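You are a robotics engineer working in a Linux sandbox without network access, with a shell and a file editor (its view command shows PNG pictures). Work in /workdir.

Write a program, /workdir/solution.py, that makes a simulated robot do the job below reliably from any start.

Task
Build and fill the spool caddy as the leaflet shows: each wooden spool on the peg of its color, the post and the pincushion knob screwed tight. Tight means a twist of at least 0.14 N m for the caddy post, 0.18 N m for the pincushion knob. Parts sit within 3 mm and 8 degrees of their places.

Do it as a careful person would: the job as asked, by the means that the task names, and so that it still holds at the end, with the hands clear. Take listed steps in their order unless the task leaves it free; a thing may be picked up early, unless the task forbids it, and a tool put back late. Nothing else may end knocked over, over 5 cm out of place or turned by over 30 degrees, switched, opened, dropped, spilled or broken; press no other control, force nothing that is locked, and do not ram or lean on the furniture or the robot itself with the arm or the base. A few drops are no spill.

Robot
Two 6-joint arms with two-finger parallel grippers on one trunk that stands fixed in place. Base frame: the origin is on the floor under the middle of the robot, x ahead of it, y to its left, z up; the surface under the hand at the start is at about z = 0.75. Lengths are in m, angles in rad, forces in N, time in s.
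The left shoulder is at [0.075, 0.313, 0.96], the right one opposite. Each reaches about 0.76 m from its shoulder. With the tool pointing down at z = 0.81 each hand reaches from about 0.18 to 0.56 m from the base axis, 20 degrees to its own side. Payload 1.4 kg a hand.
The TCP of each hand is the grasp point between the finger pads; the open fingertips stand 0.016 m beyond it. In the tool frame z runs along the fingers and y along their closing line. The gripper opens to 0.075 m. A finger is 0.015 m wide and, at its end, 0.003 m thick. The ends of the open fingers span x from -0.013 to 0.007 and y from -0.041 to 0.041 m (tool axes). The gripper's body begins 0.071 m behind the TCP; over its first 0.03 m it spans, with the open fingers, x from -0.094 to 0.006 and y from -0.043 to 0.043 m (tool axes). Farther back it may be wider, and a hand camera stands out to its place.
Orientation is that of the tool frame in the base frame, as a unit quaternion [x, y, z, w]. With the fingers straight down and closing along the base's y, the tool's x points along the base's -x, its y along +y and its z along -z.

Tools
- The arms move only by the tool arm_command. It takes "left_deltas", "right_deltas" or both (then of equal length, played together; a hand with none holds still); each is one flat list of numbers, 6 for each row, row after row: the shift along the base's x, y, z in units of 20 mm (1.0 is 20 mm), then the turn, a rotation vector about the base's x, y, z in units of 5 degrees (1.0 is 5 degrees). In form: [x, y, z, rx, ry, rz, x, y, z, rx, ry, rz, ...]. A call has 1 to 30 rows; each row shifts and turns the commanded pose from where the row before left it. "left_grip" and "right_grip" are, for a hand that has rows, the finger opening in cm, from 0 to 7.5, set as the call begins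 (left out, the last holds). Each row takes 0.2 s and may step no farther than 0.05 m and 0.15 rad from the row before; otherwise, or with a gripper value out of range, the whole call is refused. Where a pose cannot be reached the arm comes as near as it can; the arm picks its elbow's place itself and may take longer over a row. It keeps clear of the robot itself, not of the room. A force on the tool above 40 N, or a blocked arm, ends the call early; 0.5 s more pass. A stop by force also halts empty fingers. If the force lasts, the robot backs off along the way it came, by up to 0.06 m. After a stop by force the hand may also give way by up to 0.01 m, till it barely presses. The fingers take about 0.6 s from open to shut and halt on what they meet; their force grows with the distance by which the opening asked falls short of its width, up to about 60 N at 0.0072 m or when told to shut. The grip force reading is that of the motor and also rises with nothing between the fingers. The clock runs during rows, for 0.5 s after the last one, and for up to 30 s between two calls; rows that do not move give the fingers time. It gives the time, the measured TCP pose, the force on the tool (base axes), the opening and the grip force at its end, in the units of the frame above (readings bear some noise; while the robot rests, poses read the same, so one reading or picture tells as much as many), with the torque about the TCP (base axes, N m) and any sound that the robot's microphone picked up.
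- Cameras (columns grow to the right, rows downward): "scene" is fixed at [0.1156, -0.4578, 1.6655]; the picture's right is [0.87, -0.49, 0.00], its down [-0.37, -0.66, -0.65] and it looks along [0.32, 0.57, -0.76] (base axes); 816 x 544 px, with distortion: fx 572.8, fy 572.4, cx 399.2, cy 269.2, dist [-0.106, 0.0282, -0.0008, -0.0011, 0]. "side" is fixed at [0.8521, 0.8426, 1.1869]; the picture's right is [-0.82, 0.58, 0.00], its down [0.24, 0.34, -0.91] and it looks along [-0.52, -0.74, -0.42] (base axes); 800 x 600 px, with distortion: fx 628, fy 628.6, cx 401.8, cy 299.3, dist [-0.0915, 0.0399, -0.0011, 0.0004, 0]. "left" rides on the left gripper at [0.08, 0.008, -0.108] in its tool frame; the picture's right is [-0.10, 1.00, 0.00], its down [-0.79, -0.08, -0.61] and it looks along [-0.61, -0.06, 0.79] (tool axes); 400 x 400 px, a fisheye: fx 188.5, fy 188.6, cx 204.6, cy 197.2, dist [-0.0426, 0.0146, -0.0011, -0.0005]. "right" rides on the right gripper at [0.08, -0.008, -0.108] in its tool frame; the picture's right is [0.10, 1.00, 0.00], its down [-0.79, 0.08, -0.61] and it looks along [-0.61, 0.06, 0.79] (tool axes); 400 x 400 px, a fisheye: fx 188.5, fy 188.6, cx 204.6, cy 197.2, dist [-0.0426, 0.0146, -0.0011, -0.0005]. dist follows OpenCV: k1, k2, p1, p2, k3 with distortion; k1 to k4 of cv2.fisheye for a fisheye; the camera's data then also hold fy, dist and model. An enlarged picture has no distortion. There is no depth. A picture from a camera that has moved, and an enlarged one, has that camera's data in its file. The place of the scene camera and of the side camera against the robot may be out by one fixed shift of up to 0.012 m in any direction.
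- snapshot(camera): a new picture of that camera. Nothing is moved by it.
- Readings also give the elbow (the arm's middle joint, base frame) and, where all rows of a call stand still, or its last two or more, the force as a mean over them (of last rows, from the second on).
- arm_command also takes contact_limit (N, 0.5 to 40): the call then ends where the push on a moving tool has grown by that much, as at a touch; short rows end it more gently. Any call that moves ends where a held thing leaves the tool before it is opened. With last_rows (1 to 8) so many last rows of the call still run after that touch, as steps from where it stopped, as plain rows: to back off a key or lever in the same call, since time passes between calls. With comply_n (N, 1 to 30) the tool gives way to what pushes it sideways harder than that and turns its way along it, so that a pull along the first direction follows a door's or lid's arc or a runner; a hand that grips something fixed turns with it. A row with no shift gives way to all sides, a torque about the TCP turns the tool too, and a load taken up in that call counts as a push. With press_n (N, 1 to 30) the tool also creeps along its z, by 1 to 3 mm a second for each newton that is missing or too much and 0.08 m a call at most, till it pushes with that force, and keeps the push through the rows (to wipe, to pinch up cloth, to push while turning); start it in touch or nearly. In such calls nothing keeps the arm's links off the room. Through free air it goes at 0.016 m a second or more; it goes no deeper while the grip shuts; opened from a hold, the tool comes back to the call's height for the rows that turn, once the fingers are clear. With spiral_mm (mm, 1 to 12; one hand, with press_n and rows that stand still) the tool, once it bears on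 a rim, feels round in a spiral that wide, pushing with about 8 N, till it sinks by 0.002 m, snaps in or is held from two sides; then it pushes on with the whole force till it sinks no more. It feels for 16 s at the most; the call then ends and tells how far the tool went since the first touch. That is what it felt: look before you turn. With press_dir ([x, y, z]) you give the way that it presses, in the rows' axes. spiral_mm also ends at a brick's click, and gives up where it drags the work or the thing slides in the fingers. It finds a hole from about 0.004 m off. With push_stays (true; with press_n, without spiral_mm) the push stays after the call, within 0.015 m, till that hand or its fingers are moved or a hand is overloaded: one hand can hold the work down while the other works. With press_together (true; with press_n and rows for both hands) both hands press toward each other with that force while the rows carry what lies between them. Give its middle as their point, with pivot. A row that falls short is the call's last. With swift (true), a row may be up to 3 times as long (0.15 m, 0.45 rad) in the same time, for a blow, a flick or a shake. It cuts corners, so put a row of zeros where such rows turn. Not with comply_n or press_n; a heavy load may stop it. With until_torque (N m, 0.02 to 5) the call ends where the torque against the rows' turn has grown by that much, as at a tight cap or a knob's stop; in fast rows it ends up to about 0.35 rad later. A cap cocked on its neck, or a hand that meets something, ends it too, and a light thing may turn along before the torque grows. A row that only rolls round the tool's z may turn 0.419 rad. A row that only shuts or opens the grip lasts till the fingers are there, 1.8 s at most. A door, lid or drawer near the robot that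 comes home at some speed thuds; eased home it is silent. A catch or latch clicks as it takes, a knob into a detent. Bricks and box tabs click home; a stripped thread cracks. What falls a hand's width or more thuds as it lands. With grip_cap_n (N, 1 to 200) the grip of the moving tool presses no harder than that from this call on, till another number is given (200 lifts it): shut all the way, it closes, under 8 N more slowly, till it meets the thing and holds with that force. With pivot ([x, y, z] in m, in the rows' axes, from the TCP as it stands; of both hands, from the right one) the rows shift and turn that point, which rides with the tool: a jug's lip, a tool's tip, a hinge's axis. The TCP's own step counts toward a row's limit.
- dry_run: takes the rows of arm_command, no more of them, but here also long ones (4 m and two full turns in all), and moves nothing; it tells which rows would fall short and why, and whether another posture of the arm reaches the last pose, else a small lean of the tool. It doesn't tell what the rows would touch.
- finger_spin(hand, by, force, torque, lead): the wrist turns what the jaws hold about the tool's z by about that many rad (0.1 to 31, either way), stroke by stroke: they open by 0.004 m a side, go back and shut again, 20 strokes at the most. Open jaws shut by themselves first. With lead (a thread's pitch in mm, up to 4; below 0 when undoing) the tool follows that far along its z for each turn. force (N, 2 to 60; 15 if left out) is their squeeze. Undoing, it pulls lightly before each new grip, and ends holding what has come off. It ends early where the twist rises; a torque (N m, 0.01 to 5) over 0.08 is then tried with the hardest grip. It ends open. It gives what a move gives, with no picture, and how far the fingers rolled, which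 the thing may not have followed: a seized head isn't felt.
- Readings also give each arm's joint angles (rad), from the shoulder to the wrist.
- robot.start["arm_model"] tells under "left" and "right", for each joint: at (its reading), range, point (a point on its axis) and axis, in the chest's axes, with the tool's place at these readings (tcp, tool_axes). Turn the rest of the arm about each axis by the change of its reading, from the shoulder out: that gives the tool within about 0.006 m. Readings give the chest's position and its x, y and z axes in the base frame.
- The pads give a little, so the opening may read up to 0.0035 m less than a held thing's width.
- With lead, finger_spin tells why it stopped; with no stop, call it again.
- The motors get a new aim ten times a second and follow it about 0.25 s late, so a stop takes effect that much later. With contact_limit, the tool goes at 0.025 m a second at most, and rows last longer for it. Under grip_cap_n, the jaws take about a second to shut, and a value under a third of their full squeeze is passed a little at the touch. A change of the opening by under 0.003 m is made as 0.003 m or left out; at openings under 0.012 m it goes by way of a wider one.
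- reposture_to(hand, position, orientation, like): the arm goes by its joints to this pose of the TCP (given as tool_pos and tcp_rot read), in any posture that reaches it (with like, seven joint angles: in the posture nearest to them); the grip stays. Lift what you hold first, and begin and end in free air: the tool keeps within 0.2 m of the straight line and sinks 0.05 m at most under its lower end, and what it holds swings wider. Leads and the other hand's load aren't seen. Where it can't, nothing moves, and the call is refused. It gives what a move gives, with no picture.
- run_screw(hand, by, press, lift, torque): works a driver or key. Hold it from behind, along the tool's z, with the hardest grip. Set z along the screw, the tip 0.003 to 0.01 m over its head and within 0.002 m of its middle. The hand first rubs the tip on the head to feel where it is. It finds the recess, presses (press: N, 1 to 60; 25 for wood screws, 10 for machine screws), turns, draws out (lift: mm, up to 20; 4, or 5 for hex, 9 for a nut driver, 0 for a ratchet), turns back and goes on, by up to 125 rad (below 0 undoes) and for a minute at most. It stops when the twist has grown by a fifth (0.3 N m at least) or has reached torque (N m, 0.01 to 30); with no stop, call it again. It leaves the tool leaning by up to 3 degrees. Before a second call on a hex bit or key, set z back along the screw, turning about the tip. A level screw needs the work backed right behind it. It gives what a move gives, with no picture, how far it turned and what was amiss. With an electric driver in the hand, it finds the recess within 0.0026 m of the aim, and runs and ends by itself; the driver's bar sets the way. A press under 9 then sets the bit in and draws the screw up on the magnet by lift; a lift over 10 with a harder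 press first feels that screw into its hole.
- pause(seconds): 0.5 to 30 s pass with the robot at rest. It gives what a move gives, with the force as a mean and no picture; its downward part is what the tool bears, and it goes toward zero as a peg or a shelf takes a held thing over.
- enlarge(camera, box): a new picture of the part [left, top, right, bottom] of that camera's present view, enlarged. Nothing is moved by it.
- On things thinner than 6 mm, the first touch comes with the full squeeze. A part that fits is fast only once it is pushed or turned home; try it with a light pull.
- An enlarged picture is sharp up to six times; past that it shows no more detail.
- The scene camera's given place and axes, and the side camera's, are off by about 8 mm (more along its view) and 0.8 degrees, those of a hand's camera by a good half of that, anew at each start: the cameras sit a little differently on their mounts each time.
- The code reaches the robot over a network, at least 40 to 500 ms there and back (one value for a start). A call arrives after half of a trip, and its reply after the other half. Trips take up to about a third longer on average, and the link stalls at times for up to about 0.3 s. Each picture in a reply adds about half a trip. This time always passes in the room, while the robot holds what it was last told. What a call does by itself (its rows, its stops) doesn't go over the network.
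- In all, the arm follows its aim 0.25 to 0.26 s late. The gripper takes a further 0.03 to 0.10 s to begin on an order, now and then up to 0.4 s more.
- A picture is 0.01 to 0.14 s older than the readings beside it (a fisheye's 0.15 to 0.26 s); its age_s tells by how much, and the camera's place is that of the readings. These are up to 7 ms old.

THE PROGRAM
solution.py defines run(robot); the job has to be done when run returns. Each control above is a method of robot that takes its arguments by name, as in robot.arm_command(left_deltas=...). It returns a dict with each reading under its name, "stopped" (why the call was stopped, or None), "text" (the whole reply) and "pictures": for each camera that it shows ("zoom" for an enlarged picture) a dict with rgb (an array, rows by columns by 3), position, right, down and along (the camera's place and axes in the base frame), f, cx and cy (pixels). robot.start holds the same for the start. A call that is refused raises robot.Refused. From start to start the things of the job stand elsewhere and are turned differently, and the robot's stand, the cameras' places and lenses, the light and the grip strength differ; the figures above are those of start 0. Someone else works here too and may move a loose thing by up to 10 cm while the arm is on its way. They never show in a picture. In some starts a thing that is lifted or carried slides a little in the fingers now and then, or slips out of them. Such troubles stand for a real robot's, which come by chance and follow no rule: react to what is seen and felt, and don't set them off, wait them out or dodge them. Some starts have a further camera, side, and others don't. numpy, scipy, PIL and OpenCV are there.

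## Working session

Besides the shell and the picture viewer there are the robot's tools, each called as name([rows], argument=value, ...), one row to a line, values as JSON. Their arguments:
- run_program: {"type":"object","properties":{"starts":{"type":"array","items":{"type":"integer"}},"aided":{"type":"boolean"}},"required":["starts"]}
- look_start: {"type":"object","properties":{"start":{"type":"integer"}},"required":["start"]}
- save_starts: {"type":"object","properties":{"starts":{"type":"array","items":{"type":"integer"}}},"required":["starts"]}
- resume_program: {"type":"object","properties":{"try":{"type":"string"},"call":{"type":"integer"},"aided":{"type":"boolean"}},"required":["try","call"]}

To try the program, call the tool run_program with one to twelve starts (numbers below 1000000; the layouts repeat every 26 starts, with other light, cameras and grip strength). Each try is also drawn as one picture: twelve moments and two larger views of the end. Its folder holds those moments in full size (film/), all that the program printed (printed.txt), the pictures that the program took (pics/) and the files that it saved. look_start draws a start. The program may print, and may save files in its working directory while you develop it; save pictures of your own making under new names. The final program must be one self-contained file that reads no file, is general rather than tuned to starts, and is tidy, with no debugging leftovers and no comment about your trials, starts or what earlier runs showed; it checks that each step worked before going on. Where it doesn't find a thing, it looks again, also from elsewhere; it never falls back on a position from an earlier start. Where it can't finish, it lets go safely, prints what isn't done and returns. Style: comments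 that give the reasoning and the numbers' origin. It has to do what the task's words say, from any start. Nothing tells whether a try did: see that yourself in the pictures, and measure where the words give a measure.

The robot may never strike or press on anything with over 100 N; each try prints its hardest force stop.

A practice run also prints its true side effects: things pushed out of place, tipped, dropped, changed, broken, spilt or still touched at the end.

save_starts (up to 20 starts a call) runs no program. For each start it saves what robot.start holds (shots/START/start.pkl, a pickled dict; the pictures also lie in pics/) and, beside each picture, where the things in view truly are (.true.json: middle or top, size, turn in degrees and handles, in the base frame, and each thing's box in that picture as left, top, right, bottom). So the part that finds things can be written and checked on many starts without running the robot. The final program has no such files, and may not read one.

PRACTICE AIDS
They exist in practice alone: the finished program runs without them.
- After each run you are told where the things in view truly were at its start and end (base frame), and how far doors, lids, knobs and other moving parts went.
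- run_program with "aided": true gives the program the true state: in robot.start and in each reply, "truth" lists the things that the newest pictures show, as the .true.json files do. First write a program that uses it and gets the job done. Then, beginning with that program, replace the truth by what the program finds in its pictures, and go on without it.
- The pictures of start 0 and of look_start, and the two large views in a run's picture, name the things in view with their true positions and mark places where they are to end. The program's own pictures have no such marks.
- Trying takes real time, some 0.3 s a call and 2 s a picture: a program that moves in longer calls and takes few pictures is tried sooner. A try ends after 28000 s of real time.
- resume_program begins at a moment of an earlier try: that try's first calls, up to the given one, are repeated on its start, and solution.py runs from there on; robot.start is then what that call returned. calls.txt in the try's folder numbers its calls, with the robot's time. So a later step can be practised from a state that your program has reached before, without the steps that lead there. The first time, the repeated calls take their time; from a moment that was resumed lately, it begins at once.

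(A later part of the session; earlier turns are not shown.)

```bash
cd /workdir && cat src/65_lookout.py
```

```text
# ---------------------------------------------------------------------------------------------
# Keeping the world up to date: the first survey, searching, and checking on what is known.
# ---------------------------------------------------------------------------------------------

# The table within the arms' reach is searched in patches, each enlarged on its own.
PATCHES, PATCH_HALF = np.stack(grid([0.33, 0.63], [0.0, -0.3, 0.3, -0.58, 0.58], [TABLE]), -1), 0.18


class Lookout:
    def __init__(self, rig, world, planner):
        self.rig, self.world, self.planner = rig, world, planner
        self.mirages = []       # (kind, place) of sightings at which the fingers found nothing

    def go(self, arm, q, load=None, grip=None, floor=None):
        """Brings the arm exactly to the joints q by a clear way."""
        arm.grip = arm.grip if grip is None else grip
        self.rig.arrive(arm, q, self.planner.route(arm, arm.true(q + LEAD_IN), load, floor), grip=grip)

    def park(self, *arms, floor=None):
        for arm in arms:
            if np.abs(arm.goal - arm.home).max() > 0.02:
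                self.rig.move(arm, self.planner.route(arm, arm.true(arm.home), floor=floor))

    def screened(self, view, point):
        """The view with the leaflet masked, if that stands between the camera and this point."""
        leaflet = self.world.leaflet
        if leaflet is not None and carry(inverse(leaflet @ SHEET), np.array([view.eye, point]))[:, 2].prod() < 0:
            view.cover(carry(leaflet, LEAFLET.outlines[0]))
        return view

    def look(self, name, points):
        return self.screened(self.rig.look(name, points), points.mean(0))

    def in_sight(self, name, points, others=()):
        """The share of these points that a camera would show, told without taking a picture."""
        view = self.screened(self.rig.masked(name, self.rig.lenses[name], points.mean(0)), points.mean(0))
        return (view.shows(view.project(points)) & ~in_front(view.eye, points, others)).mean()

    # The first survey.

    def survey(self):
        rig, world = self.rig, self.world
        for arm in rig.arms:
            rig.regain(arm)
        self.park(*rig.arms)
        self.spot_base()
        self.overview()
        rough = world.base.T
        sightings = [self.watch_base(arm) for arm in rig.arms]
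        for name in rig.fixed:
            view, fit = self.sight_base(name)
            if fit and length(view.project(carry(fit.T, BASE.rims)) - view.project(carry(rough, BASE.rims))).mean() > 2 * MM * view.scale(rough[:3, 3]):
                raise Trouble('the base was moved while the arms took their bearings from it')
        world.base.T = on_table(calibrate(rig.arms, sightings, rough))
        self.overview()
        self.search()

    def sight_base(self, name):
        base = self.world.base.T[:3, 3]
        view = self.look(name, ball(base, 0.125))
        return view, find_base(view, base, 0.07)

    def spot_base(self):
        """Finds the base roughly, anywhere on the table."""
        middle = np.array([0.5, 0.0, TABLE])
        for name in self.rig.cameras:
            self.world.base.T = ring_of_colours(self.rig.look(name, ball(middle, 0.42)), middle, 0.42, TABLE + 0.02)
            if self.world.base.T is not None:
                view, fit = self.sight_base(name)
                if fit:
                    self.world.base.T = on_table(lowered(fit.T, view.eye, fit.T[2, 3] - TABLE))
                    return
        raise Trouble('the caddy base is not to be seen')

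    def overview(self):
        """Sets the cameras right by the base, and finds the leaflet and the boards."""
        world, base, views = self.world, self.world.base.T, []
        for name in self.rig.cameras:
            _, fit = self.sight_base(name)
            if fit:
                views.append(self.rig.look(name, ball(base[:3, 3] + 0.05 * UP, 0.42)))
                views[-1].T = base @ inverse(fit.T) @ views[-1].T
                if name in self.rig.fixed:
                    self.rig.fixed[name] = views[-1].T
        world.leaflet = find_leaflet(views, base) if views else None
        if world.leaflet is None:
            raise Trouble('the leaflet, which the arms have to miss, is not to be made out')
        for view in views:
            view.cover(carry(world.leaflet, LEAFLET.outlines[0]))
        world.boards = find_boards(views, base)

    def watch_base(self, arm):
        """Sightings of the base from nine stands; on the way the camera is shown the fingers."""
        sightings, fingers = [], []
        for i, q in enumerate(self.planner.stands(arm, 9)):
            self.go(arm, q, grip={1: 0.06, 3: 0.02, 5: 0.04}.get(i, WIDEST), floor=TABLE + 0.115)
            if arm.grip < WIDEST:
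                points = np.vstack([*both_fingers(FINGER + 0.004 * UP, arm.opening + 0.024), ball(0.017 * UP, 0.022)])
                view = View(self.rig.enlarge(arm.name, arm.camera_read, points), arm.camera_read)
                fingers.append((view, Outline(*both_fingers(FINGER, arm.opening))))
            view, fit = self.sight_base(arm.name)
            if fit:
                # Beyond the picture's own doubt the joints scatter by about half a millimetre.
                spread = np.linalg.inv(fit.information) + np.linalg.inv(doubt(0.5 * MM, 0.002))
                sightings.append((arm.q, arm.way, inverse(view.T) @ fit.T, np.linalg.cholesky(np.linalg.inv(spread)).T))
        self.park(arm, floor=TABLE + 0.115)
        if len(sightings) < 5:
            raise Trouble(f'the {arm.name} camera does not see the base')
        place_camera(arm, fingers)
        return sightings

    # Loose parts.

    def search(self, names=None, thorough=False):
        """Looks for all parts whose place is not known; a thorough search takes in the tops of base and tier."""
        world, doubtful = self.world, []
        patches = [(None, centre, PATCH_HALF) for centre in PATCHES]
        patches += [(host, host.T[:3, 3] + top * UP, host.kind.shape.radius)
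                    for host, top in ((world.base, 0.02), (world.tier, 0.007)) if thorough and host.T is not None]
        for name in names or self.rig.cameras:
            kinds = dict.fromkeys(part.kind for part in world.parts if part.T is None)
            found = [sighting for patch in patches if kinds for sighting in self.scan(name, kinds, *patch)]
            tried = list(self.mirages)
            for _, kind, place, host in sorted(found, key=lambda sighting: -sighting[0]):
                eye = self.rig.camera(name)[:3, 3]
                known = in_front(eye, lowered(pose(position=place), eye, 0.017)[None, :3, 3], world.shapes(host))[0]
                if world.missing(kind) and not known and not any(other is kind and length(spot - place) < 0.015 for other, spot in tried):
                    tried.append((kind, place))
                    view = self.look(name, ball(place, 1.4 * kind.shape.span + 0.02))
                    fit = recognise(view, kind, place, 0.012 + 0.4 * kind.shape.span, world.shapes())
                    if fit and fit.support > kind.support + SURE:
                        world.missing(kind).T = world.settled(kind, fit.T, view.eye)
                    elif fit:
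                        doubtful.append((fit.support, kind, world.settled(kind, fit.T, view.eye)))
        # Weak fits count only where no camera has found anything better.
        for _, kind, T in sorted(doubtful, key=lambda sighting: -sighting[0]):
            if world.missing(kind) and not world.loose(kind.shape.middle(T), 0.015):
                world.missing(kind).T = T

    def scan(self, name, kinds, host, centre, half):
        """Sightings within reach on one patch of the table, or of a host's top: (clearness, kind, place, host)."""
        points = centre + half * np.stack(grid([-1, 0, 1], [-1, 0, 1], [0]), -1)
        if self.in_sight(name, points) < 0.2:
            return []
        view = self.look(name, points)
        # The leaflet's pictures would pass for parts; but real ones may lean on its lowest 5 cm.
        view.cover(carry(self.world.leaflet @ SHEET @ shift(x=0.025), SHEET_CORNERS * [5 / 6, 1, 1]))
        for thing in self.world.things(host):
            if thing.middle[2] > centre[2]:
                view.cover(carry(thing.T, thing.kind.shape.rims))
        return [(clearness, kind, place, host) for kind in kinds for clearness, place in sightings(view, kind, centre, half)
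                if abs(place[1]) < 0.7 and any(length((place - arm.mount)[:2]) < 0.8 for arm in self.rig.arms)]

    def hunt(self, part):
        """Searches till the part is found: from home, then from stands all round the base."""
        self.park(*self.rig.arms)
        for thorough in False, True:
            if part.T is None:
                self.search(thorough=thorough)
        for arm in self.rig.arms:
            for q in self.planner.stands(arm, 4) if part.T is None else ():
                if part.T is None:
                    self.go(arm, q, floor=TABLE + 0.115)
                    self.search([arm.name], thorough=True)
            self.park(arm)
        if part.T is None:
            self.mirages.clear()
            raise Trouble(f'the {part.kind.name} is not to be found')

    def confirm(self, part, names):
        """Measures a part anew with the first of these cameras that shows it. False if it has gone."""
        kind, others, missed = part.kind, self.world.shapes(part), False
        for name in names:
            if self.in_sight(name, carry(part.T, kind.shape.rims), others) < 0.6:
                continue
            view = self.look(name, kind.shape.around(part.T, 0.025))
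            fit = refit(view, kind, part.T, 0.006 if part.seat else 0.012, others)
            if not part.seat and not (fit and fit.support > kind.support + 0.15):
                fit = best_fit(fit, recognise(view, kind, part.middle, 0.025, others))
            if fit:
                # A camera that is far off does not improve on what is known, unless the part has moved.
                T = self.world.settled(kind, fit.T, view.eye)
                if not part.seat and (length(part.middle - view.eye) < 0.35 or length(kind.shape.middle(T) - part.middle) > 0.008):
                    part.T = T
                return True
            missed = True
        return not missed

    def review(self, parts, names):
        """Checks on these loose parts, which someone may have moved, and looks for any that have gone."""
        gone = [part for part in parts if not self.confirm(part, names)]
        for part in gone:
            part.T = None
        if gone:
            self.search()

    # The caddy, and parts on their way to it.

    def locate_caddy(self, names, turned=0.0):
        """Measures the caddy anew; it may have been turned clockwise by up to so much, or moved by someone."""
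        world, shape = self.world, self.world.caddy()
        for radius, yaws in (0.015, np.arange(12, -13 - turned / DEG, -4)), (0.13, np.arange(0, 360, 8)):
            for name in sorted(names, key=lambda name: radius > 0.1 and name not in self.rig.fixed):
                base = world.base.T
                if self.in_sight(name, carry(base, BASE.rims)) < 0.4:
                    continue
                view = self.look(name, np.r_[ball(base[:3, 3], 0.09 + radius), base[None, :3, 3] + shape.height * UP])
                for reach, turns in (radius, yaws), (0.012, np.arange(-6, 7, 3)):
                    base, _ = max((slide(view, shape, base @ turn(2, yaw * DEG), reach) for yaw in turns), key=lambda trial: trial[1])
                    base = lowered(base, view.eye, base[2, 3] - TABLE)
                fit = Fit([(view, shape)], base, doubt(0.005, (0.012, 0.012, 0.05)))
                if fit.support > 0.4 and coloured(view, shape, fit.T, PEG_COLOURS[:-1]):
                    world.follow(world.base, fit.T)
                    return
        raise Trouble('the caddy is not to be made out')

    def in_hand(self, arm, part, held):
        """The pose in the tool frame of a part that should be at held."""
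        T, others = arm.tool @ held, self.world.shapes(part)
        if arm.holding and in_front(self.rig.camera(arm.name)[:3, 3], carry(T, part.kind.shape.rims), others).mean() > 0.3:
            return held     # something is in the way, so the fingers' word has to do
        fit = arm.holding and refit_held(self.look(arm.name, part.kind.shape.around(T, 0.012)), part.kind, T, arm.tool, others)
        if not fit:
            raise Trouble(f'the {part.kind.name} is not to be seen in the hand')
        return inverse(arm.tool) @ fit.T

    def gauge(self, arm, part, seat, held=None):
        """The part's pose measured against its host, and its pose in the hand if it is held; None if it is not there.

        Part and host are seen in the same pictures, so the arm's errors drop out. The hand's camera is
        weak on distance; cameras that look from other sides make up for that.
        """
        world, host, kind = self.world, seat.host, part.kind
        shape = TIER_WITH_STUD if host is world.tier else BASE_WITH_POST if world.post.tight else BASE
        others = world.shapes(part, host, world.post if world.post.tight else None)
        T = seat.pose if held is None else arm.tool @ held
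        points = np.r_[kind.shape.around(T, 0.008), ball(seat.pose[:3, 3] + seat.peg * UP, 0.045), ball(host.T[:3, 3], 0.045)]
        view = self.look(arm.name, points)
        T = seat.pose if held is None else arm.tool @ held
        correction = register(view, shape, host.T, 0.012, others + [(kind.shape, T)])
        if correction is None:
            raise Trouble(f'the {host.kind.name} is not where it was')
        tool, around = correction @ arm.tool, others + [(shape, host.T)]
        fit = refit(view, kind, part.T, 4 * MM, around, HAND_SHADE) if held is None else refit_held(view, kind, tool @ held, tool, around)
        if not fit:
            return None, None
        sights = [(view, kind.shape)]
        for name in self.rig.cameras_from(arm)[1:]:
            if self.in_sight(name, carry(fit.T, kind.shape.rims), others) > 0.3 and self.in_sight(name, carry(host.T, shape.rims)) > 0.3:
                view = self.look(name, np.r_[points, host.kind.shape.around(host.T, 0.0)])
                if register(view, shape, host.T, 0.008, others + [(kind.shape, fit.T)]) is not None:
                    sights.append((view, kind.shape))
        T = Fit(sights, fit.T, doubt(0.003, 0.06), around, reaches=(4, 3, 2, 2)).T
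        relative = inverse(host.T) @ T
        world.follow(host, inverse(correction) @ host.T)
        return host.T @ relative, inverse(tool) @ T
```

```bash
cd /workdir && cat src/55_world.py src/60_planning.py
```

```text
# ---------------------------------------------------------------------------------------------
# What is known about the table and the things on it.
# ---------------------------------------------------------------------------------------------

@dataclass(eq=False)
class Seat:
    """Where a part belongs on its host: the pose there, and how far up the peg reaches from that."""
    host: 'Thing'
    T: np.ndarray
    peg: float

    @property
    def pose(self):
        return self.host.T @ self.T


@dataclass(eq=False)
class Thing:
    kind: Kind
    seats: list = ()            # the seats that it may take
    T: np.ndarray = None        # None while it is not known where it is
    seat: Seat = None           # the seat that it has taken
    press: float = 0.0          # for a part with a thread: the push (N) under which it is tightened
    tight: bool = False

    @property
    def middle(self):
        return self.kind.shape.middle(self.T)

    @property
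    def done(self):
        return self.seat is not None and (self.tight or not self.press)


def distances(points, solid):
    """Signed distances to a cylinder (pose, (radius, half height)) or a box (pose, three half sides)."""
    T, half = solid
    local = np.abs((points - T[:3, 3]) @ T[:3, :3])
    if len(half) == 2:
        local = np.stack([np.hypot(local[..., 0], local[..., 1]), local[..., 2]], -1)
    return length(np.maximum(local - half, 0)) + np.minimum((local - half).max(-1), 0)


def gaps(poses, balls, solids, within):
    """For each pose of a body made of balls, its gap to each solid; within for those that are farther."""
    clusters = balls.reshape(-1, 8, 4)
    middles = clusters[..., :3].mean(1)
    reach = (length(clusters[..., :3] - middles[:, None]) + clusters[..., 3]).max(1)
    middles = carry(poses, middles)
    found = np.full((len(poses), len(solids)), within)
    for k, solid in enumerate(solids):
        i, j = np.nonzero(distances(middles, solid) - reach < within)
        if len(i):
            np.minimum.at(found[:, k], i, (distances(carry(poses[i], clusters[j, :, :3]), solid) - clusters[j, :, 3]).min(1))
    return found


def solids_of(kind, T):
    return [(T @ shift(x, y, (low + high) / 2), (r, (high - low) / 2)) for x, y, r, low, high in np.array(kind.bulk) * MM]


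def balls_of(kind, T):
    """A part as rings of balls, in the frame that T is given in."""
    bulk = np.array(kind.bulk) * MM
    piece, level, around = grid(np.arange(len(bulk)), [0, 0.5, 1], np.arange(8) * np.pi / 4)
    x, y, r, low, high = bulk[piece].T
    return np.c_[carry(T, np.c_[x + 0.9 * r * np.cos(around), y + 0.9 * r * np.sin(around), low + level * (high - low)]), 0.1 * r]


class World:
    def __init__(self):
        self.base = base = Thing(BASE_KIND)
        # The base slips on the table at about 0.2 N m, and 0.055 N m later for each newton on it. Turned
        # until it slips under these pushes, either thread gets about 0.35 N m, twice what is asked.
        self.post = Thing(POST_KIND, [Seat(base, shift(z=0.02), 0.0138)], press=3.0)
        self.tier = tier = Thing(TIER_KIND, [Seat(base, shift(z=0.0997), 0.0299)])
        self.knob = Thing(KNOB_KIND, [Seat(tier, shift(z=0.0177), 0.0122)], press=2.0)
        spools = [Thing(SPOOL_KINDS[colour], [Seat(base, shift(*PEGS[colour] * MM, 0.0201), 0.0293)])
                  for colour in ('green', 'yellow', 'orange', 'red', 'white', 'purple', 'blue')]
        pins = [Seat(tier, shift(*pin * MM, 0.0068), 0.014) for pin in PINS]
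        # In the order of the leaflet's steps.
        self.parts = [self.post, *spools, tier, self.knob, *[Thing(BOBBIN_KIND, pins[:3]) for _ in range(3)], Thing(THIMBLE_KIND, pins[3:])]
        self.boards, self.leaflet = [], None

    def things(self, *without):
        return [thing for thing in (self.base, *self.parts) if thing.T is not None and thing not in without]

    def shapes(self, *without):
        return [(thing.kind.shape, thing.T) for thing in self.things(*without)]

    def missing(self, kind):
        """A part of this kind whose place is not known, or None."""
        return next((part for part in self.parts if part.kind is kind and part.T is None), None)

    def loose(self, near, radius):
        """The parts not yet seated that are within radius of near, nearest first."""
        parts = sorted((part for part in self.parts if part.T is not None and not part.seat), key=lambda part: length(part.middle - near))
        return [part for part in parts if length(part.middle - near) < radius]

    def caddy(self):
        """The shape of the caddy as far as it is built."""
        parts = self.riding(self.base)
        return Shape(*[body for part in parts for body in part.kind.shape.moved(*(inverse(self.base.T) @ part.T)[:3, 3] / MM)])

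    def free_seats(self, part):
        return [seat for seat in part.seats if not any(other.seat is seat for other in self.parts)]

    def ready_for(self, part):
        """Whether what the part rests on is in place."""
        below = self.post if part is self.tier else part.seats[0].host
        return below is self.base or below.done

    def riding(self, host):
        """The host and all that is seated on it."""
        return [host] + [rider for part in self.parts if part.seat and part.seat.host is host for rider in self.riding(part)]

    def follow(self, host, T):
        """Takes in that the base or the tier is now at T; the tier turns on its own, but shifts with the base."""
        move, spin = pose(position=(T - host.T)[:3, 3] * [1, 1, 0]), about(host.T[:3, 3], turn(2, yaw_of(T) - yaw_of(host.T)))
        for thing in self.riding(self.base):
            thing.T = move @ (spin if thing in self.riding(host) else np.eye(4)) @ thing.T

    def ground(self, points):
        """Height of the table, board or base under these points."""
        heights = np.full(points.shape[:-1], TABLE)
        for board, half in self.boards:
            heights[np.abs((points - board[:3, 3]) @ board[:3, :2]).max(-1) < half] = TABLE + BOARD_HEIGHT
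        heights[length((points - self.base.T[:3, 3])[..., :2]) < 0.084] = TABLE + 0.02
        return heights

    def solids(self, *without):
        """All that a hand has to miss. Tops count 1 mm low, since a fingertip may graze them."""
        solids = [(shift(z=TABLE - 0.501), (2.0, 2.0, 0.5)),
                  (shift(z=TABLE), (0.15, 0.5, 0.24)),      # the beam that the arms stand on
                  (shift(y=1.2), (2.0, 0.5, 2.0)), (shift(y=-1.2), (2.0, 0.5, 2.0))]        # furniture beside the table
        for board, half in self.boards:
            solids.append((board, (half, half, BOARD_HEIGHT - MM)))
            # The pins are too small to be told from afar, so all four sides are taken to have them.
            solids += [(board @ turn(2, side * np.pi / 2) @ pin, (0.003, 0.006)) for side in range(4) for pin in BOARD_PINS if half > 0.1]
        if self.leaflet is not None:
            solids.append((self.leaflet @ SHEET @ shift(z=-0.1), SHEET_HALF + [0.002, 0.002, 0.101]))
        return solids + [solid for thing in self.things(*without) for solid in solids_of(thing.kind, thing.T)]

    def settled(self, kind, T, eye):
        """A part's measured pose, put right by what is known: it stands straight and on the ground."""
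        shape, axis = kind.shape, T[:3, 2] * (-1 if kind.either_end and T[2, 2] < 0 else 1)
        tilt, middle = np.arccos(np.clip(axis[2], -1, 1)), shape.middle(T)
        T = shape.placed(middle, yaw_of(T)) if tilt < 7 * DEG else shape.placed(middle, heading_of(axis), tilt)
        rims = carry(T, shape.rims)
        for ground in self.ground(rims), self.ground(middle):
            # One picture tells the distance only to 3 or 4 %, so that is what gives way.
            above = (rims[:, 2] - ground).min()
            if abs(above) < 0.04 * (eye - middle)[2]:
                return pose(position=lowered(pose(position=middle), eye, above)[:3, 3] - middle) @ T
        return T


# ---------------------------------------------------------------------------------------------
# Planning: many hand poses are tried in thought, and the least strained and cramped one is taken.
# Costs are in points: about 1 for a plain move, above 4 for an awkward one, inf for none.
# ---------------------------------------------------------------------------------------------

HOVER = 0.045       # the hand looks from this high above a grasp: the fingertips clear a spool's top
LET_GO = 0.009      # how much wider than a part the fingers open to leave it
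HEADINGS = np.arange(0, 360, 10) * DEG

# How the hand may lean at a grip point, and the cost of each. For parts at the limit of its reach it
# lies flat and takes them short and high, with the very tips, so that its camera clears the table.
PLAIN, STRETCHED = np.arange(-45, 66, 5) * DEG, np.arange(50, 65, 2) * DEG
LEANS = np.r_[tool_facing(0, PLAIN), shift(-0.004, 0, 0.005) @ tool_facing(0, STRETCHED)] @ inverse(PAD)
LEAN_COSTS = np.r_[0 * PLAIN, 1.5 + 0 * STRETCHED]


@dataclass
class Grasp:
    arm: Arm
    tool: np.ndarray
    held: np.ndarray        # the part's pose in the tool frame
    width: float
    opening: float
    cost: float

    @property
    def foot(self):
        """Where the held part's foot is now, going by the readings."""
        return (self.arm.tool @ self.held)[:3, 3]


@dataclass
class Step:
    """Carry a part to goal, which is a seat's pose or a free spot; or first turn the caddy clockwise by spin."""
    part: Thing
    grasp: Grasp
    goal: np.ndarray
    cost: float
    seat: Seat = None
    spin: float = 0.0


def ways_to_take(kind, T):
    """Families of grasps with level fingers: (tools, the part's poses once gripped, widths, costs, girth)."""
    shape, middle, tilt, leaning = kind.shape, kind.shape.middle(T), tilt_of(T), heading_of(T[:3, 2])
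    heights, widths = np.array(kind.grips).T * MM
    girth, grips, leans = kind.girth * MM, np.arange(len(heights)), np.arange(len(LEANS))
    if tilt < 15 * DEG:
        grip, heading, lean = grid(grips, HEADINGS, leans)
        turned = shape.placed(middle, heading)
        yield (turned @ shift(z=heights[grip]) @ LEANS[lean], T if kind is TIER_KIND else turned,
               widths[grip], 0.15 * grip + LEAN_COSTS[lean], girth)
        return
    flat = abs(tilt - np.pi / 2) < 12 * DEG
    grip, end, back, lean = grid(grips, [0, 1][:1 + kind.either_end], [0, np.pi], leans)
    lying = shape.placed(middle, leaning + np.pi * end, np.where(end, np.pi - tilt, tilt))
    points = (lying @ shift(z=heights[grip]))[:, :3, 3]
    # A part may be taken askew: it swings into line as the fingers close. One that leans on something may topple then.
    for skew in np.array([0, -15, 15, -30, 30, -45, 45]) * DEG:
        yield (pose(position=points) @ turn(2, leaning + back + skew) @ LEANS[lean], about(points, turn(2, skew)) @ lying, widths[grip],
               0.15 * grip + LEAN_COSTS[lean] + (3 if flat else 6) * abs(skew), girth / np.cos(skew) + min(shape.height, 0.03) * abs(np.tan(skew)))
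    if flat and kind.either_end:
        # It may also be taken by its two ends.
        side, skew, lean = grid([-np.pi / 2, np.pi / 2], np.array([0, -15, 15]) * DEG, leans)
        yield (pose(position=middle + 0.002 * UP) @ turn(2, leaning + side + skew) @ LEANS[lean], about(middle, turn(2, skew)) @ T,
               shape.height + 0 * side, 0.5 + LEAN_COSTS[lean] + 3 * abs(skew), shape.height + 0.2 * girth)


class Planner:
    def __init__(self, world, arms):
        self.world, self.arms = world, arms
        self.dice, self.whim = np.random.default_rng(0), 0.0        # after a failure, whim brings other grasps up
        self.slack = 0.0        # the hand's balls are generous; where nothing else works they may overlap things by this much

    def solids(self, arm, *without):
        """The world's solids and the other hand, at home; the robot keeps its hands well apart."""
        other = next(other for other in self.arms if other is not arm)
        return self.world.solids(*without) + [(other.true(other.home) @ shift(-0.02, 0, -0.11), (0.13, 0.15))]

    def strain(self, arm, tools):
        """Cost of the postures. Near a joint's end or with a twisted wrist the arm is least exact."""
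        costs = np.full(len(tools), np.inf)
        near = np.nonzero(arm.margin(joints_for(tools, arm.mount)) > -0.15)[0]
        q = arm.solve(tools[near])
        margin = np.minimum(arm.margin(q), arm.margin(arm.solve(shift(z=HOVER) @ tools[near])))
        costs[near] = np.where(margin > 0.02, 1.5 * np.clip(1 - margin / 0.25, 0, 1) ** 2 + np.abs(q[:, 4:]) @ [0.4, 0.15], np.inf)
        return costs

    def cramp(self, tools, opening, solids, own=(), rises=(0, 0.012, 0.026, HOVER)):
        """Cost of coming straight down to these poses: each solid nearer than 9 mm counts; own only bar the way."""
        poses = (shift(z=np.array(rises))[:, None] @ tools).reshape(-1, 4, 4)
        gap = gaps(poses, hand_balls(opening), [*own, *solids], 9 * MM).reshape(len(rises), len(tools), -1).min(0)
        ground = np.array([len(half) == 3 and T[2, 2] > 0.99 for T, half in solids])
        costs = (1 - gap[:, len(own):] / (9 * MM)) ** 2 @ np.where(ground, 0.3, 2.5)
        gap[:, len(own):] += self.slack
        return np.where(gap.min(1) > 0.5 * MM, costs, np.inf)

    def blindness(self, arm, tools, points, solids):
        """Cost of the camera's view of these points: how many stretches of the sight line are barred."""
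        eyes = (tools @ arm.camera)[:, :3, 3]
        line = eyes[:, None] + np.linspace(0.2, 0.85, 8)[:, None] * (points - eyes)[:, None]
        return 1.5 * np.any([distances(line, solid).min(1) < 2 * MM for solid in solids], 0)

    def grasps(self, part, T):
        """For each arm and each way that the part can sit in its hand, the best grasp at T."""
        best = {}
        for arm in self.arms:
            solids, own = self.solids(arm, part), solids_of(part.kind, T)
            for tools, gripped, widths, liking, girth in ways_to_take(part.kind, T):
                helds, costs = inverse(tools) @ gripped, self.strain(arm, tools) + liking + self.whim * self.dice.random(len(tools))
                able = np.nonzero(costs < np.inf)[0]
                if not len(able):
                    continue
                costs[able] += 0.5 * self.blindness(arm, shift(z=HOVER) @ tools[able], part.kind.shape.middle(T), solids)
                # The hand comes down within 2 mm; less room than 7 mm a side is a last resort.
                for room, dislike in ((0.014, 0.0), (0.007, 1.5)):
                    opening = min(girth + room, WIDEST)
                    for i, cost in zip(able, costs[able] + dislike + self.cramp(tools[able], opening, solids, own)):
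                        key = arm, np.round(helds[i] * 300).astype(int).tobytes()
                        if cost < (best[key].cost if key in best else np.inf):
                            best[key] = Grasp(arm, tools[i], helds[i], widths[i], opening, cost)
        return list(best.values())

    def adjusted(self, part, grasp, before):
        """The grasp, planned for the part at before, moved along to where it now is; None if that will not do."""
        if part.T is None:
            return None
        arm, middle, axis = grasp.arm, part.kind.shape.middle(before), part.T[:3, 2]
        axis = -axis if part.kind.either_end and axis @ before[:3, 2] < 0 else axis
        swing = (wrap(yaw_of(part.T) - yaw_of(before), np.pi / 2) if part.kind is TIER_KIND
                 else heading_of(axis) - heading_of(before[:3, 2]) if tilt_of(before) > 15 * DEG else 0.0)
        tools = (pose(position=part.middle) @ turn(2, swing) @ pose(position=-middle) @ grasp.tool)[None]
        cost = self.strain(arm, tools) + self.cramp(tools, grasp.opening, self.solids(arm, part), solids_of(part.kind, part.T))
        alike = length(part.middle - middle) < 0.012 and axis @ before[:3, 2] > np.cos(10 * DEG)
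        return replace(grasp, tool=tools[0], cost=0.0) if alike and cost[0] < grasp.cost + 1.5 else None

    def carrying(self, part, grasps, goal, seat=None, yaws=HEADINGS):
        """The best step that sets the part down at goal, turned about the vertical by one of yaws; or None."""
        yaws = np.arange(4) * np.pi / 2 if seat and part.kind is TIER_KIND else np.array(yaws)
        goals, best = about(part.kind.shape.middle(goal), turn(2, yaws)) @ goal, None
        for arm in self.arms:
            own = [grasp for grasp in grasps if grasp.arm is arm]
            if not own:
                continue
            which, yaw = grid(np.arange(len(own)), np.arange(len(yaws)))
            tools = goals[yaw] @ inverse(np.array([grasp.held for grasp in own]))[which]
            costs = self.strain(arm, tools) + np.array([grasp.cost for grasp in own])[which] + self.whim * self.dice.random(len(tools))
            if seat:
                # At a pitch near 40 degrees the camera has the best view of part and peg.
                costs += 1.2 * np.abs(np.arctan2(-tools[:, 2, 0], -tools[:, 2, 2]) - 40 * DEG)
            solids, order = self.solids(arm, part), np.argsort(costs)
            for batch in np.array_split(order, len(order) // 100 + 1):
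                batch = batch[costs[batch] < (best.cost if best else np.inf)]
                if not len(batch):
                    break
                opening = max(own[k].width for k in which[batch]) + LET_GO
                totals = costs[batch] + self.cramp(tools[batch], opening, solids)
                if seat:
                    lift = (seat.peg + 0.004) * UP
                    totals += self.blindness(arm, pose(position=lift) @ tools[batch], goal[:3, 3] + lift, solids)
                if totals.min() < (best.cost if best else np.inf):
                    i = batch[totals.argmin()]
                    best = Step(part, own[which[i]], goals[yaw[i]], totals.min(), seat)
        return best

    def seating(self, part, grasps, limit):
        """The step that seats the part for less than limit, if need be after a turn of the caddy; or None."""
        world = self.world
        base, seats = world.base.T, world.free_seats(part)
        turnable = world.post.tight and length(seats[0].T[:2, 3]) > 0 and grasps
        for spin in np.arange(0, 360 if turnable else 1, 45) * DEG:
            world.follow(world.base, base @ turn(2, -spin))
            steps = [self.carrying(part, grasps, seat.pose, seat) for seat in seats]
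            world.follow(world.base, base)
            step = min(filter(None, steps), key=lambda step: step.cost, default=None)
            if step and step.cost < limit:
                step.spin = spin
                return step
        return None

    def spots(self, part, heading=0.0, tilt=0.0):
        """Poses at which a part turned like this can rest on flat, free ground, nearest to the base first."""
        world, shape = self.world, part.kind.shape
        points = np.stack(grid(np.arange(0.24, 0.7, 0.04), np.arange(-0.48, 0.6, 0.04), [TABLE]), -1)
        points = points[np.argsort(length(points - world.base.T[:3, 3]))]
        body = carry(shape.placed(np.zeros(3), heading, tilt), shape.rims)
        outlines = points[:, None] + body * [1, 1, 0] + 0.008 * unit(body * [1, 1, 0])
        ground = world.ground(outlines)
        room = np.min([distances(outlines + 0.024 * UP, solid).min(1) for solid in world.solids(part)[1:] if len(solid[1]) == 2 or solid[1][2] > 0.1], 0)
        # The base stands within 0.1 m of the middle of a table of 1.2 by 0.75 m that is square to the leaflet.
        local = (outlines - world.base.T[:3, 3]) @ world.leaflet[:3, :2]
        fit = (local[..., 0].min(1) > -0.33) & (np.abs(local[..., 1]).max(1) < 0.48) & (np.ptp(ground, axis=1) == 0) & (room > 0.022)
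        points[:, 2] = ground[:, 0] - body[:, 2].min()
        return shape.placed(points[fit], heading, tilt)

    def staging(self, part, grasps, goals, onward, yaws=HEADINGS):
        """The best step to one of the first few resting poses that will do, counting the cost that onward finds from there."""
        steps = filter(None, (self.carrying(part, grasps, goal, yaws=yaws) for goal in goals))
        rated = (replace(step, cost=step.cost + onward(step.goal)) for step in islice(steps, 30))
        return min(islice((step for step in rated if step.cost < np.inf), 5), key=lambda step: step.cost, default=None)

    def seating_cost(self, part, T, limit):
        step = self.seating(part, self.grasps(part, T), limit)
        return step.cost + step.spin if step else np.inf

    def fetching(self, part, grasps, limit):
        """For a part that lies beyond a grasp that stands it up: the step that lays it down better."""
        def onward(T):
            middle = part.kind.shape.middle(T)
            raising = self.carrying(part, self.grasps(part, T), shift(*middle[:2], self.world.ground(middle)))
            return min(self.seating_cost(part, T, limit), raising.cost + 3 if raising else np.inf)

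        goals = np.concatenate([self.spots(part, heading, np.pi / 2) for heading in HEADINGS[::3]])
        # Close to an arm the hand can lean back as well as forward. Chance mixes places and headings.
        away = np.min([length((goals[:, :3, 3] - arm.mount)[:, :2]) for arm in self.arms], 0)
        return self.staging(part, grasps, goals[np.argsort(away + 0.2 * self.dice.random(len(goals)))], onward, [0.0])

    def next_step(self, part, limit):
        """The next step toward the part's seat: straight there, or by way of a spot where it is taken anew."""
        grasps = self.grasps(part, part.T)
        for limit in (limit, 2 * limit, np.inf) if grasps else ():
            good = [grasp for grasp in grasps if grasp.cost < limit]
            step = (self.seating(part, good, limit)
                    or self.staging(part, good, self.spots(part), lambda T: self.seating_cost(part, T, limit))
                    or tilt_of(part.T) > 15 * DEG and self.fetching(part, good, limit))
            if step:
                return step
        return None

    def aside(self, part, grasps, clear_of):
        """The step that just sets the part down on a free spot away from clear_of, standing if it can; or None."""
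        for tilt in 0.0, np.pi / 2:
            goals = self.spots(part, tilt=tilt)
            step = self.staging(part, grasps, goals[length(goals[:, :3, 3] - clear_of) > 0.15], lambda T: 0.0)
            if step:
                return step
        return None

    def clearing(self, part):
        """The step that takes away a loose part which keeps the hand from this one; or None."""
        others = [(other, other.T) for other in self.world.loose(part.middle, 0.22) if other is not part]
        culprit = None
        for other, _ in others[:4]:
            other.T = None
            if self.next_step(part, 8):
                culprit = other
                break
        for other, T in others:
            other.T = T
        return culprit and self.aside(culprit, self.grasps(culprit, culprit.T), part.middle)

    def stands(self, arm, count):
        """Joint settings, as unlike as can be, from which the hand's camera sees the base; the nearest first."""
        middle = self.world.base.T[:3, 3] + 0.02 * UP
        heading, pitch, distance, high, wide = self.dice.uniform(
            [-100 * DEG, -30 * DEG, 0.26, 0.1, -0.3], [100 * DEG, 45 * DEG, 0.48, 0.5, 0.3], (4000, 5)).T
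        cameras = tool_facing(heading_of(middle - arm.mount) + heading, pitch) @ arm.camera
        sight = (cameras[:, :3, :3] @ unit(np.c_[wide, -high, np.ones_like(wide)])[..., None])[..., 0]
        q = arm.solve(pose(cameras[:, :3, :3], middle - distance[:, None] * sight) @ inverse(arm.camera))
        q = q[(arm.margin(q) > 0.05) & (np.abs(q[:, 4:]) < [0.9, 1.5]).all(1)]
        # An arm that is not yet calibrated may be 3 cm off, and parts that are not yet found may stand 12 cm tall.
        tools, solids = arm.true(q), self.solids(arm, self.world.base) + [(shift(z=TABLE), (2.0, 2.0, 0.085))]
        q = q[(gaps(tools, hand_balls(WIDEST), solids, 0.06).min(1) == 0.06) & (self.blindness(arm, tools, middle, solids[:-1]) == 0)]
        if len(q) < count:
            raise Trouble(f'the {arm.name} hand has no room to look round')
        chosen = [q[np.abs(q - q.mean(0)).sum(1).argmin()]]
        while len(chosen) < count:
            chosen.append(q[length((q[:, None] - chosen) * [2, 1.5, 1.5, 1, 1, 0.5]).min(1).argmax()])
        ordered = [arm.goal]
        while chosen:
            ordered.append(chosen.pop(int(np.abs(chosen - ordered[-1]).max(1).argmin())))
        return ordered[1:]

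    def turning(self, part):
        """The best grasp for turning a seated part clockwise, and how far one stroke from it can go."""
        kind, best = part.kind, (np.inf, None, 0.0)
        for arm in self.arms:
            for (height, width), pitch in ((grip, pitch) for grip in np.array(kind.grips) * MM for pitch in np.arange(30, 56, 5) * DEG):
                tools = pose(position=part.T[:3, 3] + height * UP) @ tool_facing(HEADINGS, pitch) @ inverse(PAD)
                costs = self.strain(arm, tools)
                able, opening = costs < np.inf, kind.girth * MM + 0.018
                if able.any():
                    costs[able] += self.cramp(tools[able], opening, self.solids(arm, part), solids_of(kind, part.T))
                for count in range(3, 12):
                    strokes = np.array([np.roll(costs, k) for k in range(count + 1)])
                    # Long strokes save time; the thickest grip passes on the most torque.
                    totals = strokes.max(0) + 22 / count - 200 * width
                    i = totals.argmin()
                    if totals[i] < best[0]:
                        best = totals[i], Grasp(arm, tools[i], inverse(tools[i]) @ part.T, width, opening, totals[i]), count * 10 * DEG
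        if best[1] is None:
            raise Trouble(f'no hand can turn the {kind.name}')
        return best[1:]

    def route(self, arm, T, load=None, floor=None):
        """Goals that take the hand, and its load (part, pose in the hand), up, across and down to T."""
        balls = np.r_[hand_balls(arm.opening), hand_balls(arm.grip)[:176]]
        solids = self.solids(arm, *load[:1]) if load else self.solids(arm)
        if load:
            balls = np.r_[balls, balls_of(load[0].kind, load[1])]
        if floor:
            solids.append((shift(z=floor - 0.5), (2.0, 2.0, 0.5)))
        ends, best = np.array([arm.true(arm.goal), T]), (np.inf, None)
        for rise, pull in zip(*grid([0, 0.03, 0.06, 0.1, 0.15, 0.22], [0, 0.06, 0.15])):
            if 4 * (rise + pull) > best[0]:
                continue
            # Both ends are raised above the lower one's level, and drawn in toward the shoulder.
            lifts = np.maximum(ends[:, 2, 3].min() + rise - ends[:, 2, 3], 0)
            tops = pose(position=lifts[:, None] * UP - pull * unit((ends[:, :3, 3] - arm.mount) * [1, 1, 0])) @ ends
            up, down = arm.line(tops[0], 0.12), arm.line(T, 0.12, tops[1])
            goals = np.r_[up, arm.sweep(arm.solve(tops[1]), up[-1]), down]
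            if arm.margin(goals).min() < min(arm.margin(arm.goal), 0) - 0.03:
                continue
            # The arm trails and cuts corners by up to 15 mm. Only at the very ends is it as exact as planned.
            poses = arm.true(np.linspace(np.r_[[arm.goal], goals[:-1]], goals, 3, axis=1)[:, 1:].reshape(-1, 6))
            wanted = np.minimum(0.6 * length(between(poses[:, None], ends) * np.repeat([1, 0.1], 3)).min(1) - 2 * MM, 0.025)
            short = np.maximum(wanted[:, None] - gaps(poses, balls, solids, 0.025), 0).max(0)
            cost = ((short / 0.012) ** 2).sum() + 4 * (rise + pull)
            if cost < best[0]:
                best = cost, goals, short.max()
        if best[1] is None or best[2] > 0.025:
            raise Trouble(f'the {arm.name} hand has no clear way')
        return best[1]
```

```bash
cd /workdir && cat src/45_calibration.py dev/trace.py dev/opt.py dev/log.py
```

```text
def place_camera(arm, views):
    """Finds the camera's true place on the hand from (view, outline) of the fingers at several openings."""
    guess, _ = slide(*views[-1], np.eye(4), 0.014)
    fit = Fit(views, guess, doubt(0.005, 0.007), reaches=(14, 10, 8, 6, 4, 3, 2, 2))
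    if fit.support < 0.4:
        raise Trouble(f'the {arm.name} fingers are not to be made out')
    arm.camera = inverse(fit.T) @ arm.camera_read


def calibrate(arms, sightings, base):
    """Sets the arms' errors such that all sightings of the base agree, and gives its pose.

    For each arm, a sighting holds its joints, their ways, the base's pose from the camera, and a weight.
    """
    sightings = [[np.array(column) for column in zip(*own)] for own in sightings]
    cameras = [arm.camera for arm in arms]
    # Likely sizes of the unknowns, in mm and mrad.
    size = 1e-3 * np.r_[25, 25, 2, 20, np.tile(np.r_[     # the base: x, y, z, yaw; then for each arm:
        12, 15, 12, 50, 40, 60,             # offsets
        0, 0.4, 0.7, 1.5, 4, 1,             # sag, for each N m
        0.5, 0.7, 0.4, 0.5, 0.6, 0.5,       # play
        0.3, 0.3, 0.3, 5, 5, 5,             # the camera's place, beyond what the fingers showed
        8, 4, 4, 5, 8, 0], 2)]              # the arm's stand, which leans back by about 20 mrad

    def adopt(x):
        x = x * size
        for arm, own, camera in zip(arms, x[4:].reshape(2, 5, 6), cameras):
            arm.offset, arm.sag, arm.play = own[0], USUAL_SAG + own[1], USUAL_PLAY + own[2]
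            arm.camera = inverse(nudged(np.eye(4), own[3])) @ camera
            arm.askew = nudged(pose(position=arm.mount) @ turn(1, -0.02), own[4]) @ pose(position=-arm.mount)
        return shift(*(base[:3, 3] + x[:3])) @ turn(2, yaw_of(base) + x[3])

    def misfit(x):
        T = adopt(x)
        errors = [(weight @ between(arm.true(q - arm.play * way) @ arm.camera @ seen, T)[..., None]).ravel()
                  for arm, (q, way, seen, weight) in zip(arms, sightings)]
        return np.concatenate(errors + [x])

    rough = least_squares(misfit, np.zeros(len(size))).x
    return adopt(least_squares(misfit, rough, loss='soft_l1', f_scale=2.0).x)
MAX_SETBACKS, RESUME, ONLY_SURVEY, MAX_CLOCK = 12, None, False, 3000
_U6 = np.repeat([1000, 1 / DEG], 3)
_N = {'setbacks': 0}
class Enough(BaseException): pass
def print(*a):
    say('PRINT', *a); builtins.print(*a)
    if str(a[0]).startswith('Setback'):
        _N['setbacks'] += 1
        if _N['setbacks'] >= MAX_SETBACKS: raise Enough()
def check_clock():
    if _OUT and _OUT[1].clock > MAX_CLOCK: raise Enough()
def after(cls, name):
    def deco(f):
        old = getattr(cls, name) if cls else globals()[name]
        def new(*a, **k):
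            t = time.process_time(); r = old(*a, **k); _N['cpu'] = time.process_time() - t; f(r, *a, **k); check_clock(); return r
        setattr(cls, name, new) if cls else globals().__setitem__(name, new)
    return deco
def short(part): return part.kind.name.replace(' spool', '').split()[-1]
def where(part): return 'none' if part.T is None else '%s t%.0f' % ((part.middle * 1000).round().astype(int), tilt_of(part.T) / DEG)
def vs_truth(look, part):
    truth = look.rig.robot.truth
    if 'caddy base' not in truth or part.T is None: return ''
    word = {'upper tier': 'tier', 'caddy post': 'post'}.get(part.kind.name, part.kind.name.split()[0])
    cands = [t for t in truth.values() if word in t['name'].split()]
    if not cands: return '?'
    b = truth['caddy base']; B = shift(*b['centre'][:2], TABLE) @ turn(2, b['yaw'] * DEG)
    p = carry(shift(*(B - look.world.base.T)[:3, 3]), part.middle[None])[0]
    t = min(cands, key=lambda t: length(p - t['centre']))
    return 'err %s t%d' % (((p - t['centre']) * 1000).round().astype(int), t['tilt'])
@after(Lookout, 'overview')
def _(r, s):
    w = s.world; rel = inverse(w.base.T) @ w.leaflet
    say('overview base', w.base.T[:2, 3] * 1000, yaw_of(w.base.T) / DEG, 'true', [s.rig.robot.truth.get('caddy base', {}).get(k) for k in ('centre', 'yaw')], 'leaflet', w.leaflet[:2, 3] * 1000, yaw_of(w.leaflet) / DEG,
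        'boards', [(b[:2, 3] * 1000).round().tolist() + [round(yaw_of(b) / DEG), h] for b, h in w.boards], 'true', [(t['centre'][:2], t['yaw']) for t in s.rig.robot.truth.values() if 'board' in t['name']])
@after(None, 'calibrate')
def _(r, arms, sightings, base):
    for arm, own in zip(arms, sightings):
        e = np.array([between(arm.true(q - arm.play * way) @ arm.camera @ seen, r) * _U6 for q, way, seen, w in own])
        say('calib', arm.name, len(own), 'rms', np.sqrt((e ** 2).mean(0)), 'offset', arm.offset * 1000)
@after(Lookout, 'search')
def _(r, s, names=None, thorough=False):
    say('search', names, thorough, 'cpu', _N['cpu'], '; '.join('%s %s' % (short(p), vs_truth(s, p) or where(p)) for p in s.world.parts if not p.seat))
@after(Lookout, 'confirm')
def _(r, s, part, names):
    if not r: say('  GONE', short(part), where(part))
@after(Planner, 'next_step')
def _(r, s, part, limit):
    if not r: return say('plan', short(part), where(part), 'NONE')
    t = r.grasp.tool
    say('plan', short(part), where(part), r.grasp.arm.name, 'cost', float(r.cost), 'spin %.0f' % (r.spin / DEG) if r.spin else 'seat' if r.seat else 'stage %s t%.0f' % (r.goal[:2, 3], tilt_of(r.goal) / DEG),
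        'pitch %.0f open %.0f' % (np.arctan2(-t[2, 0], -t[2, 2]) / DEG, r.grasp.opening * 1000), 'q', r.grasp.arm.solve(t), 'cpu', _N['cpu'])
@after(Planner, 'adjusted')
def _(r, s, part, grasp, before):
    say('  hover', 'gone' if part.T is None else (part.middle - part.kind.shape.middle(before)) * 1000, where(part), 'ok' if r else 'REPLAN')
@after(Job, 'descend')
def _(r, s, arm, tool): say('  down err', between(tool, arm.tool)[:3] * 1000, 'F', arm.force)
@after(Lookout, 'in_hand')
def _(r, s, arm, part, held): say('  held', (r - held)[:3, 3] * 1000, 'swing %.1f' % (length((r - held)[:3, 2]) / DEG), 'open %.1f/%.1f' % (arm.opening * 1000, arm.grip * 1000), 'sup', _N.get('sup'))
@after(None, 'refit_held')
def _(r, *a): _N['sup'] = r and float(r.support)
@after(None, 'register')
def _(r, *a): _N['reg'] = _N.get('reg', '') + ('+' if r is not None else '-')
@after(Lookout, 'gauge')
def _(r, s, arm, part, seat, held=None):
    reg = _N.pop('reg', '')
    if r[0] is None: return say('  gauge NONE', reg)
    m = -misplacement(part, r[0], seat.pose) * _U6; R = turn(2, -heading_of(-arm.tool[:3, 0] + arm.tool[:3, 2]))[:3, :3]
    say('  gauge' if held is not None else '  inspect', R @ m[:3], 'lean', R @ m[3:], reg, 'sup', _N['sup'] if held is not None else '', 'dheld', (r[1] - held)[:3, 3] * 1000 if held is not None else '')
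@after(Rig, 'jog')
def _(r, s, arm, change, rows=1):
    _N.setdefault('jogs', []).append((''.join(str(j + 1) for j in np.nonzero(change)[0]), arm.tool.copy()))
@after(Job, 'enter')
def _(r, s, grasp, tip):
    sl = grasp.arm.slant(grasp.foot); out = []
    for name, tool in _N.pop('jogs', []):
        off = (tool @ grasp.held)[:3, 3] - tip; out.append('%s:%.1f@%.0f' % (name, length((off - off[2] * sl)[:2]) * 1000, off[2] * 1000))
    say('  enter', 'OK' if r else 'BLOCKED', ' '.join(out))
@after(Job, 'stroke')
def _(r, s, grasp, angle, press=0.0):
    tr = s.rig.robot.truth
    say('  stroke %.0f' % (angle / DEG), press, 'caddy %.1f' % (r / DEG), 'off', (s.world.base.T - grasp.tool @ PAD)[:2, 3] * 1000, [tr[k]['yaw'] for k in ('caddy base', 'caddy post', 'upper caddy tier', 'pincushion knob') if k in tr])
@after(Job, 'persist')
def _(r, s, task, *a, **k):
    if r and a and isinstance(a[0], Thing): save_state(s.rig.robot, str(s.world.parts.index(a[0])), s)
    if r and task.__name__ == 'new' or task.__name__ == 'survey':
        save_state(s.rig.robot, 'survey', s)
        if ONLY_SURVEY: raise Enough()
@logged
def run(robot):
    try:
        if robot.start['clock'] > 1:
            job = load_state(robot, RESUME); Lookout.survey = lambda s: None
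        else: job = Job(robot)
        _N['job'] = job
        job.run()
    except Enough: say('ENOUGH')
MAX_SETBACKS, MAX_CLOCK = 7, 1250
_ready = World.ready_for
def _ready_for(w, part):
    i = w.parts.index(part); k = int(abs(w.leaflet[0, 3]) * 1e5) % 7
    return _ready(w, part) and not (1 <= i <= 7 and (i - 1 - k) % 7 > 1)
World.ready_for = _ready_for
import pickle, time, traceback, io, sys, builtins
np.set_printoptions(precision=2, suppress=True, linewidth=220)
class Logged:
    """Wraps the robot: records every call for offline replay."""
    def __init__(s, robot):
        s.r = robot; s.start = robot.start; s.Refused = robot.Refused; s.f = open('log.pkl', 'wb'); s.n = 0; s.truth = {}
        s.clock = robot.start['clock']; s.put('start', {}, robot.start)
    def put(s, name, k, r):
        r = dict(r); r['pictures'] = {c: {**p, 'rgb': cv2.imencode('.png', p['rgb'])[1]} for c, p in r.get('pictures', {}).items()}
        pickle.dump((name, k, r), s.f); s.f.flush(); s.clock = r.get('clock', s.clock); s.n += 1
        for t in r.get('truth', []): s.truth[t['name'] + (str(t['centre']) if 'bobbin' in t['name'] else '')] = t
    def __getattr__(s, name):
        def f(**k):
            try: r = getattr(s.r, name)(**k)
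            except s.Refused as e:
                pickle.dump((name, k, {'refused': str(e)}), s.f); s.f.flush(); raise
            s.put(name, k, r); return r
        return f
_OUT, _REPLAY = [], []
def say(*a):
    line = ' '.join(('%.2f' % x if isinstance(x, float) else str(x)) for x in a)
    if _OUT: _OUT[0].write('[%d %.0f] ' % (_OUT[1].n, _OUT[1].clock) + line + '\n'); _OUT[0].flush()
    else: builtins.print('[%d]' % _REPLAY[0].n if _REPLAY else '', line)
def logged(main):
    def run(robot):
        if type(robot).__name__ == 'Replay': _REPLAY[:] = [robot]; return main(robot)
        r = Logged(robot); _OUT[:] = [open('say.txt', 'w'), r]; t = time.time()
        try: main(r)
        except Exception: say(traceback.format_exc()); print(traceback.format_exc()[-700:])
        say('real time', time.time() - t)
    return run
def draw(view, items, k=2):
    im = cv2.resize(view.rgb[..., ::-1], None, fx=k, fy=k, interpolation=cv2.INTER_CUBIC)
    for shape, T in items:
        for u in visible_edges(view, shape, T, [i for i in items if i[1] is not T and hasattr(i[0], 'cast')], 5)[1]:
            cv2.circle(im, tuple(np.round(((u + 0.5) * k - 0.5) * 16).astype(int).tolist()), 14, (255, 255, 0), -1, cv2.LINE_AA, 4)
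    return im


_KINDS = {k.name: k for k in [BASE_KIND, POST_KIND, TIER_KIND, KNOB_KIND, BOBBIN_KIND, THIMBLE_KIND, *SPOOL_KINDS.values()]}
class _P(pickle.Pickler):
    def persistent_id(s, o):
        if o is s.robot: return 'robot'
        if isinstance(o, Kind): return 'k:' + o.name
        if isinstance(o, np.ndarray) and o.dtype == np.uint8 and o.ndim == 3: return 'z:%d,%d,%d' % o.shape
        if isinstance(o, (type, Shape, type(say))):
            for k, v in globals().items():
                if v is o and k[0] != '_': return 'g:' + k
class _U(pickle.Unpickler):
    def persistent_load(s, k):
        return s.robot if k == 'robot' else _KINDS[k[2:]] if k[0] == 'k' else np.zeros(eval(k[2:]), np.uint8) if k[0] == 'z' else globals()[k[2:]]
def save_state(robot, name, state):
    if not _OUT: return
    with open('state_%s.pkl' % name, 'wb') as f:
        p = _P(f); p.robot = robot; p.dump(state)
    say('STATE', name, 'after call', robot.n - 1)
def load_state(robot, path):
    u = _U(open(path, 'rb')); u.robot = robot; return u.load()
```

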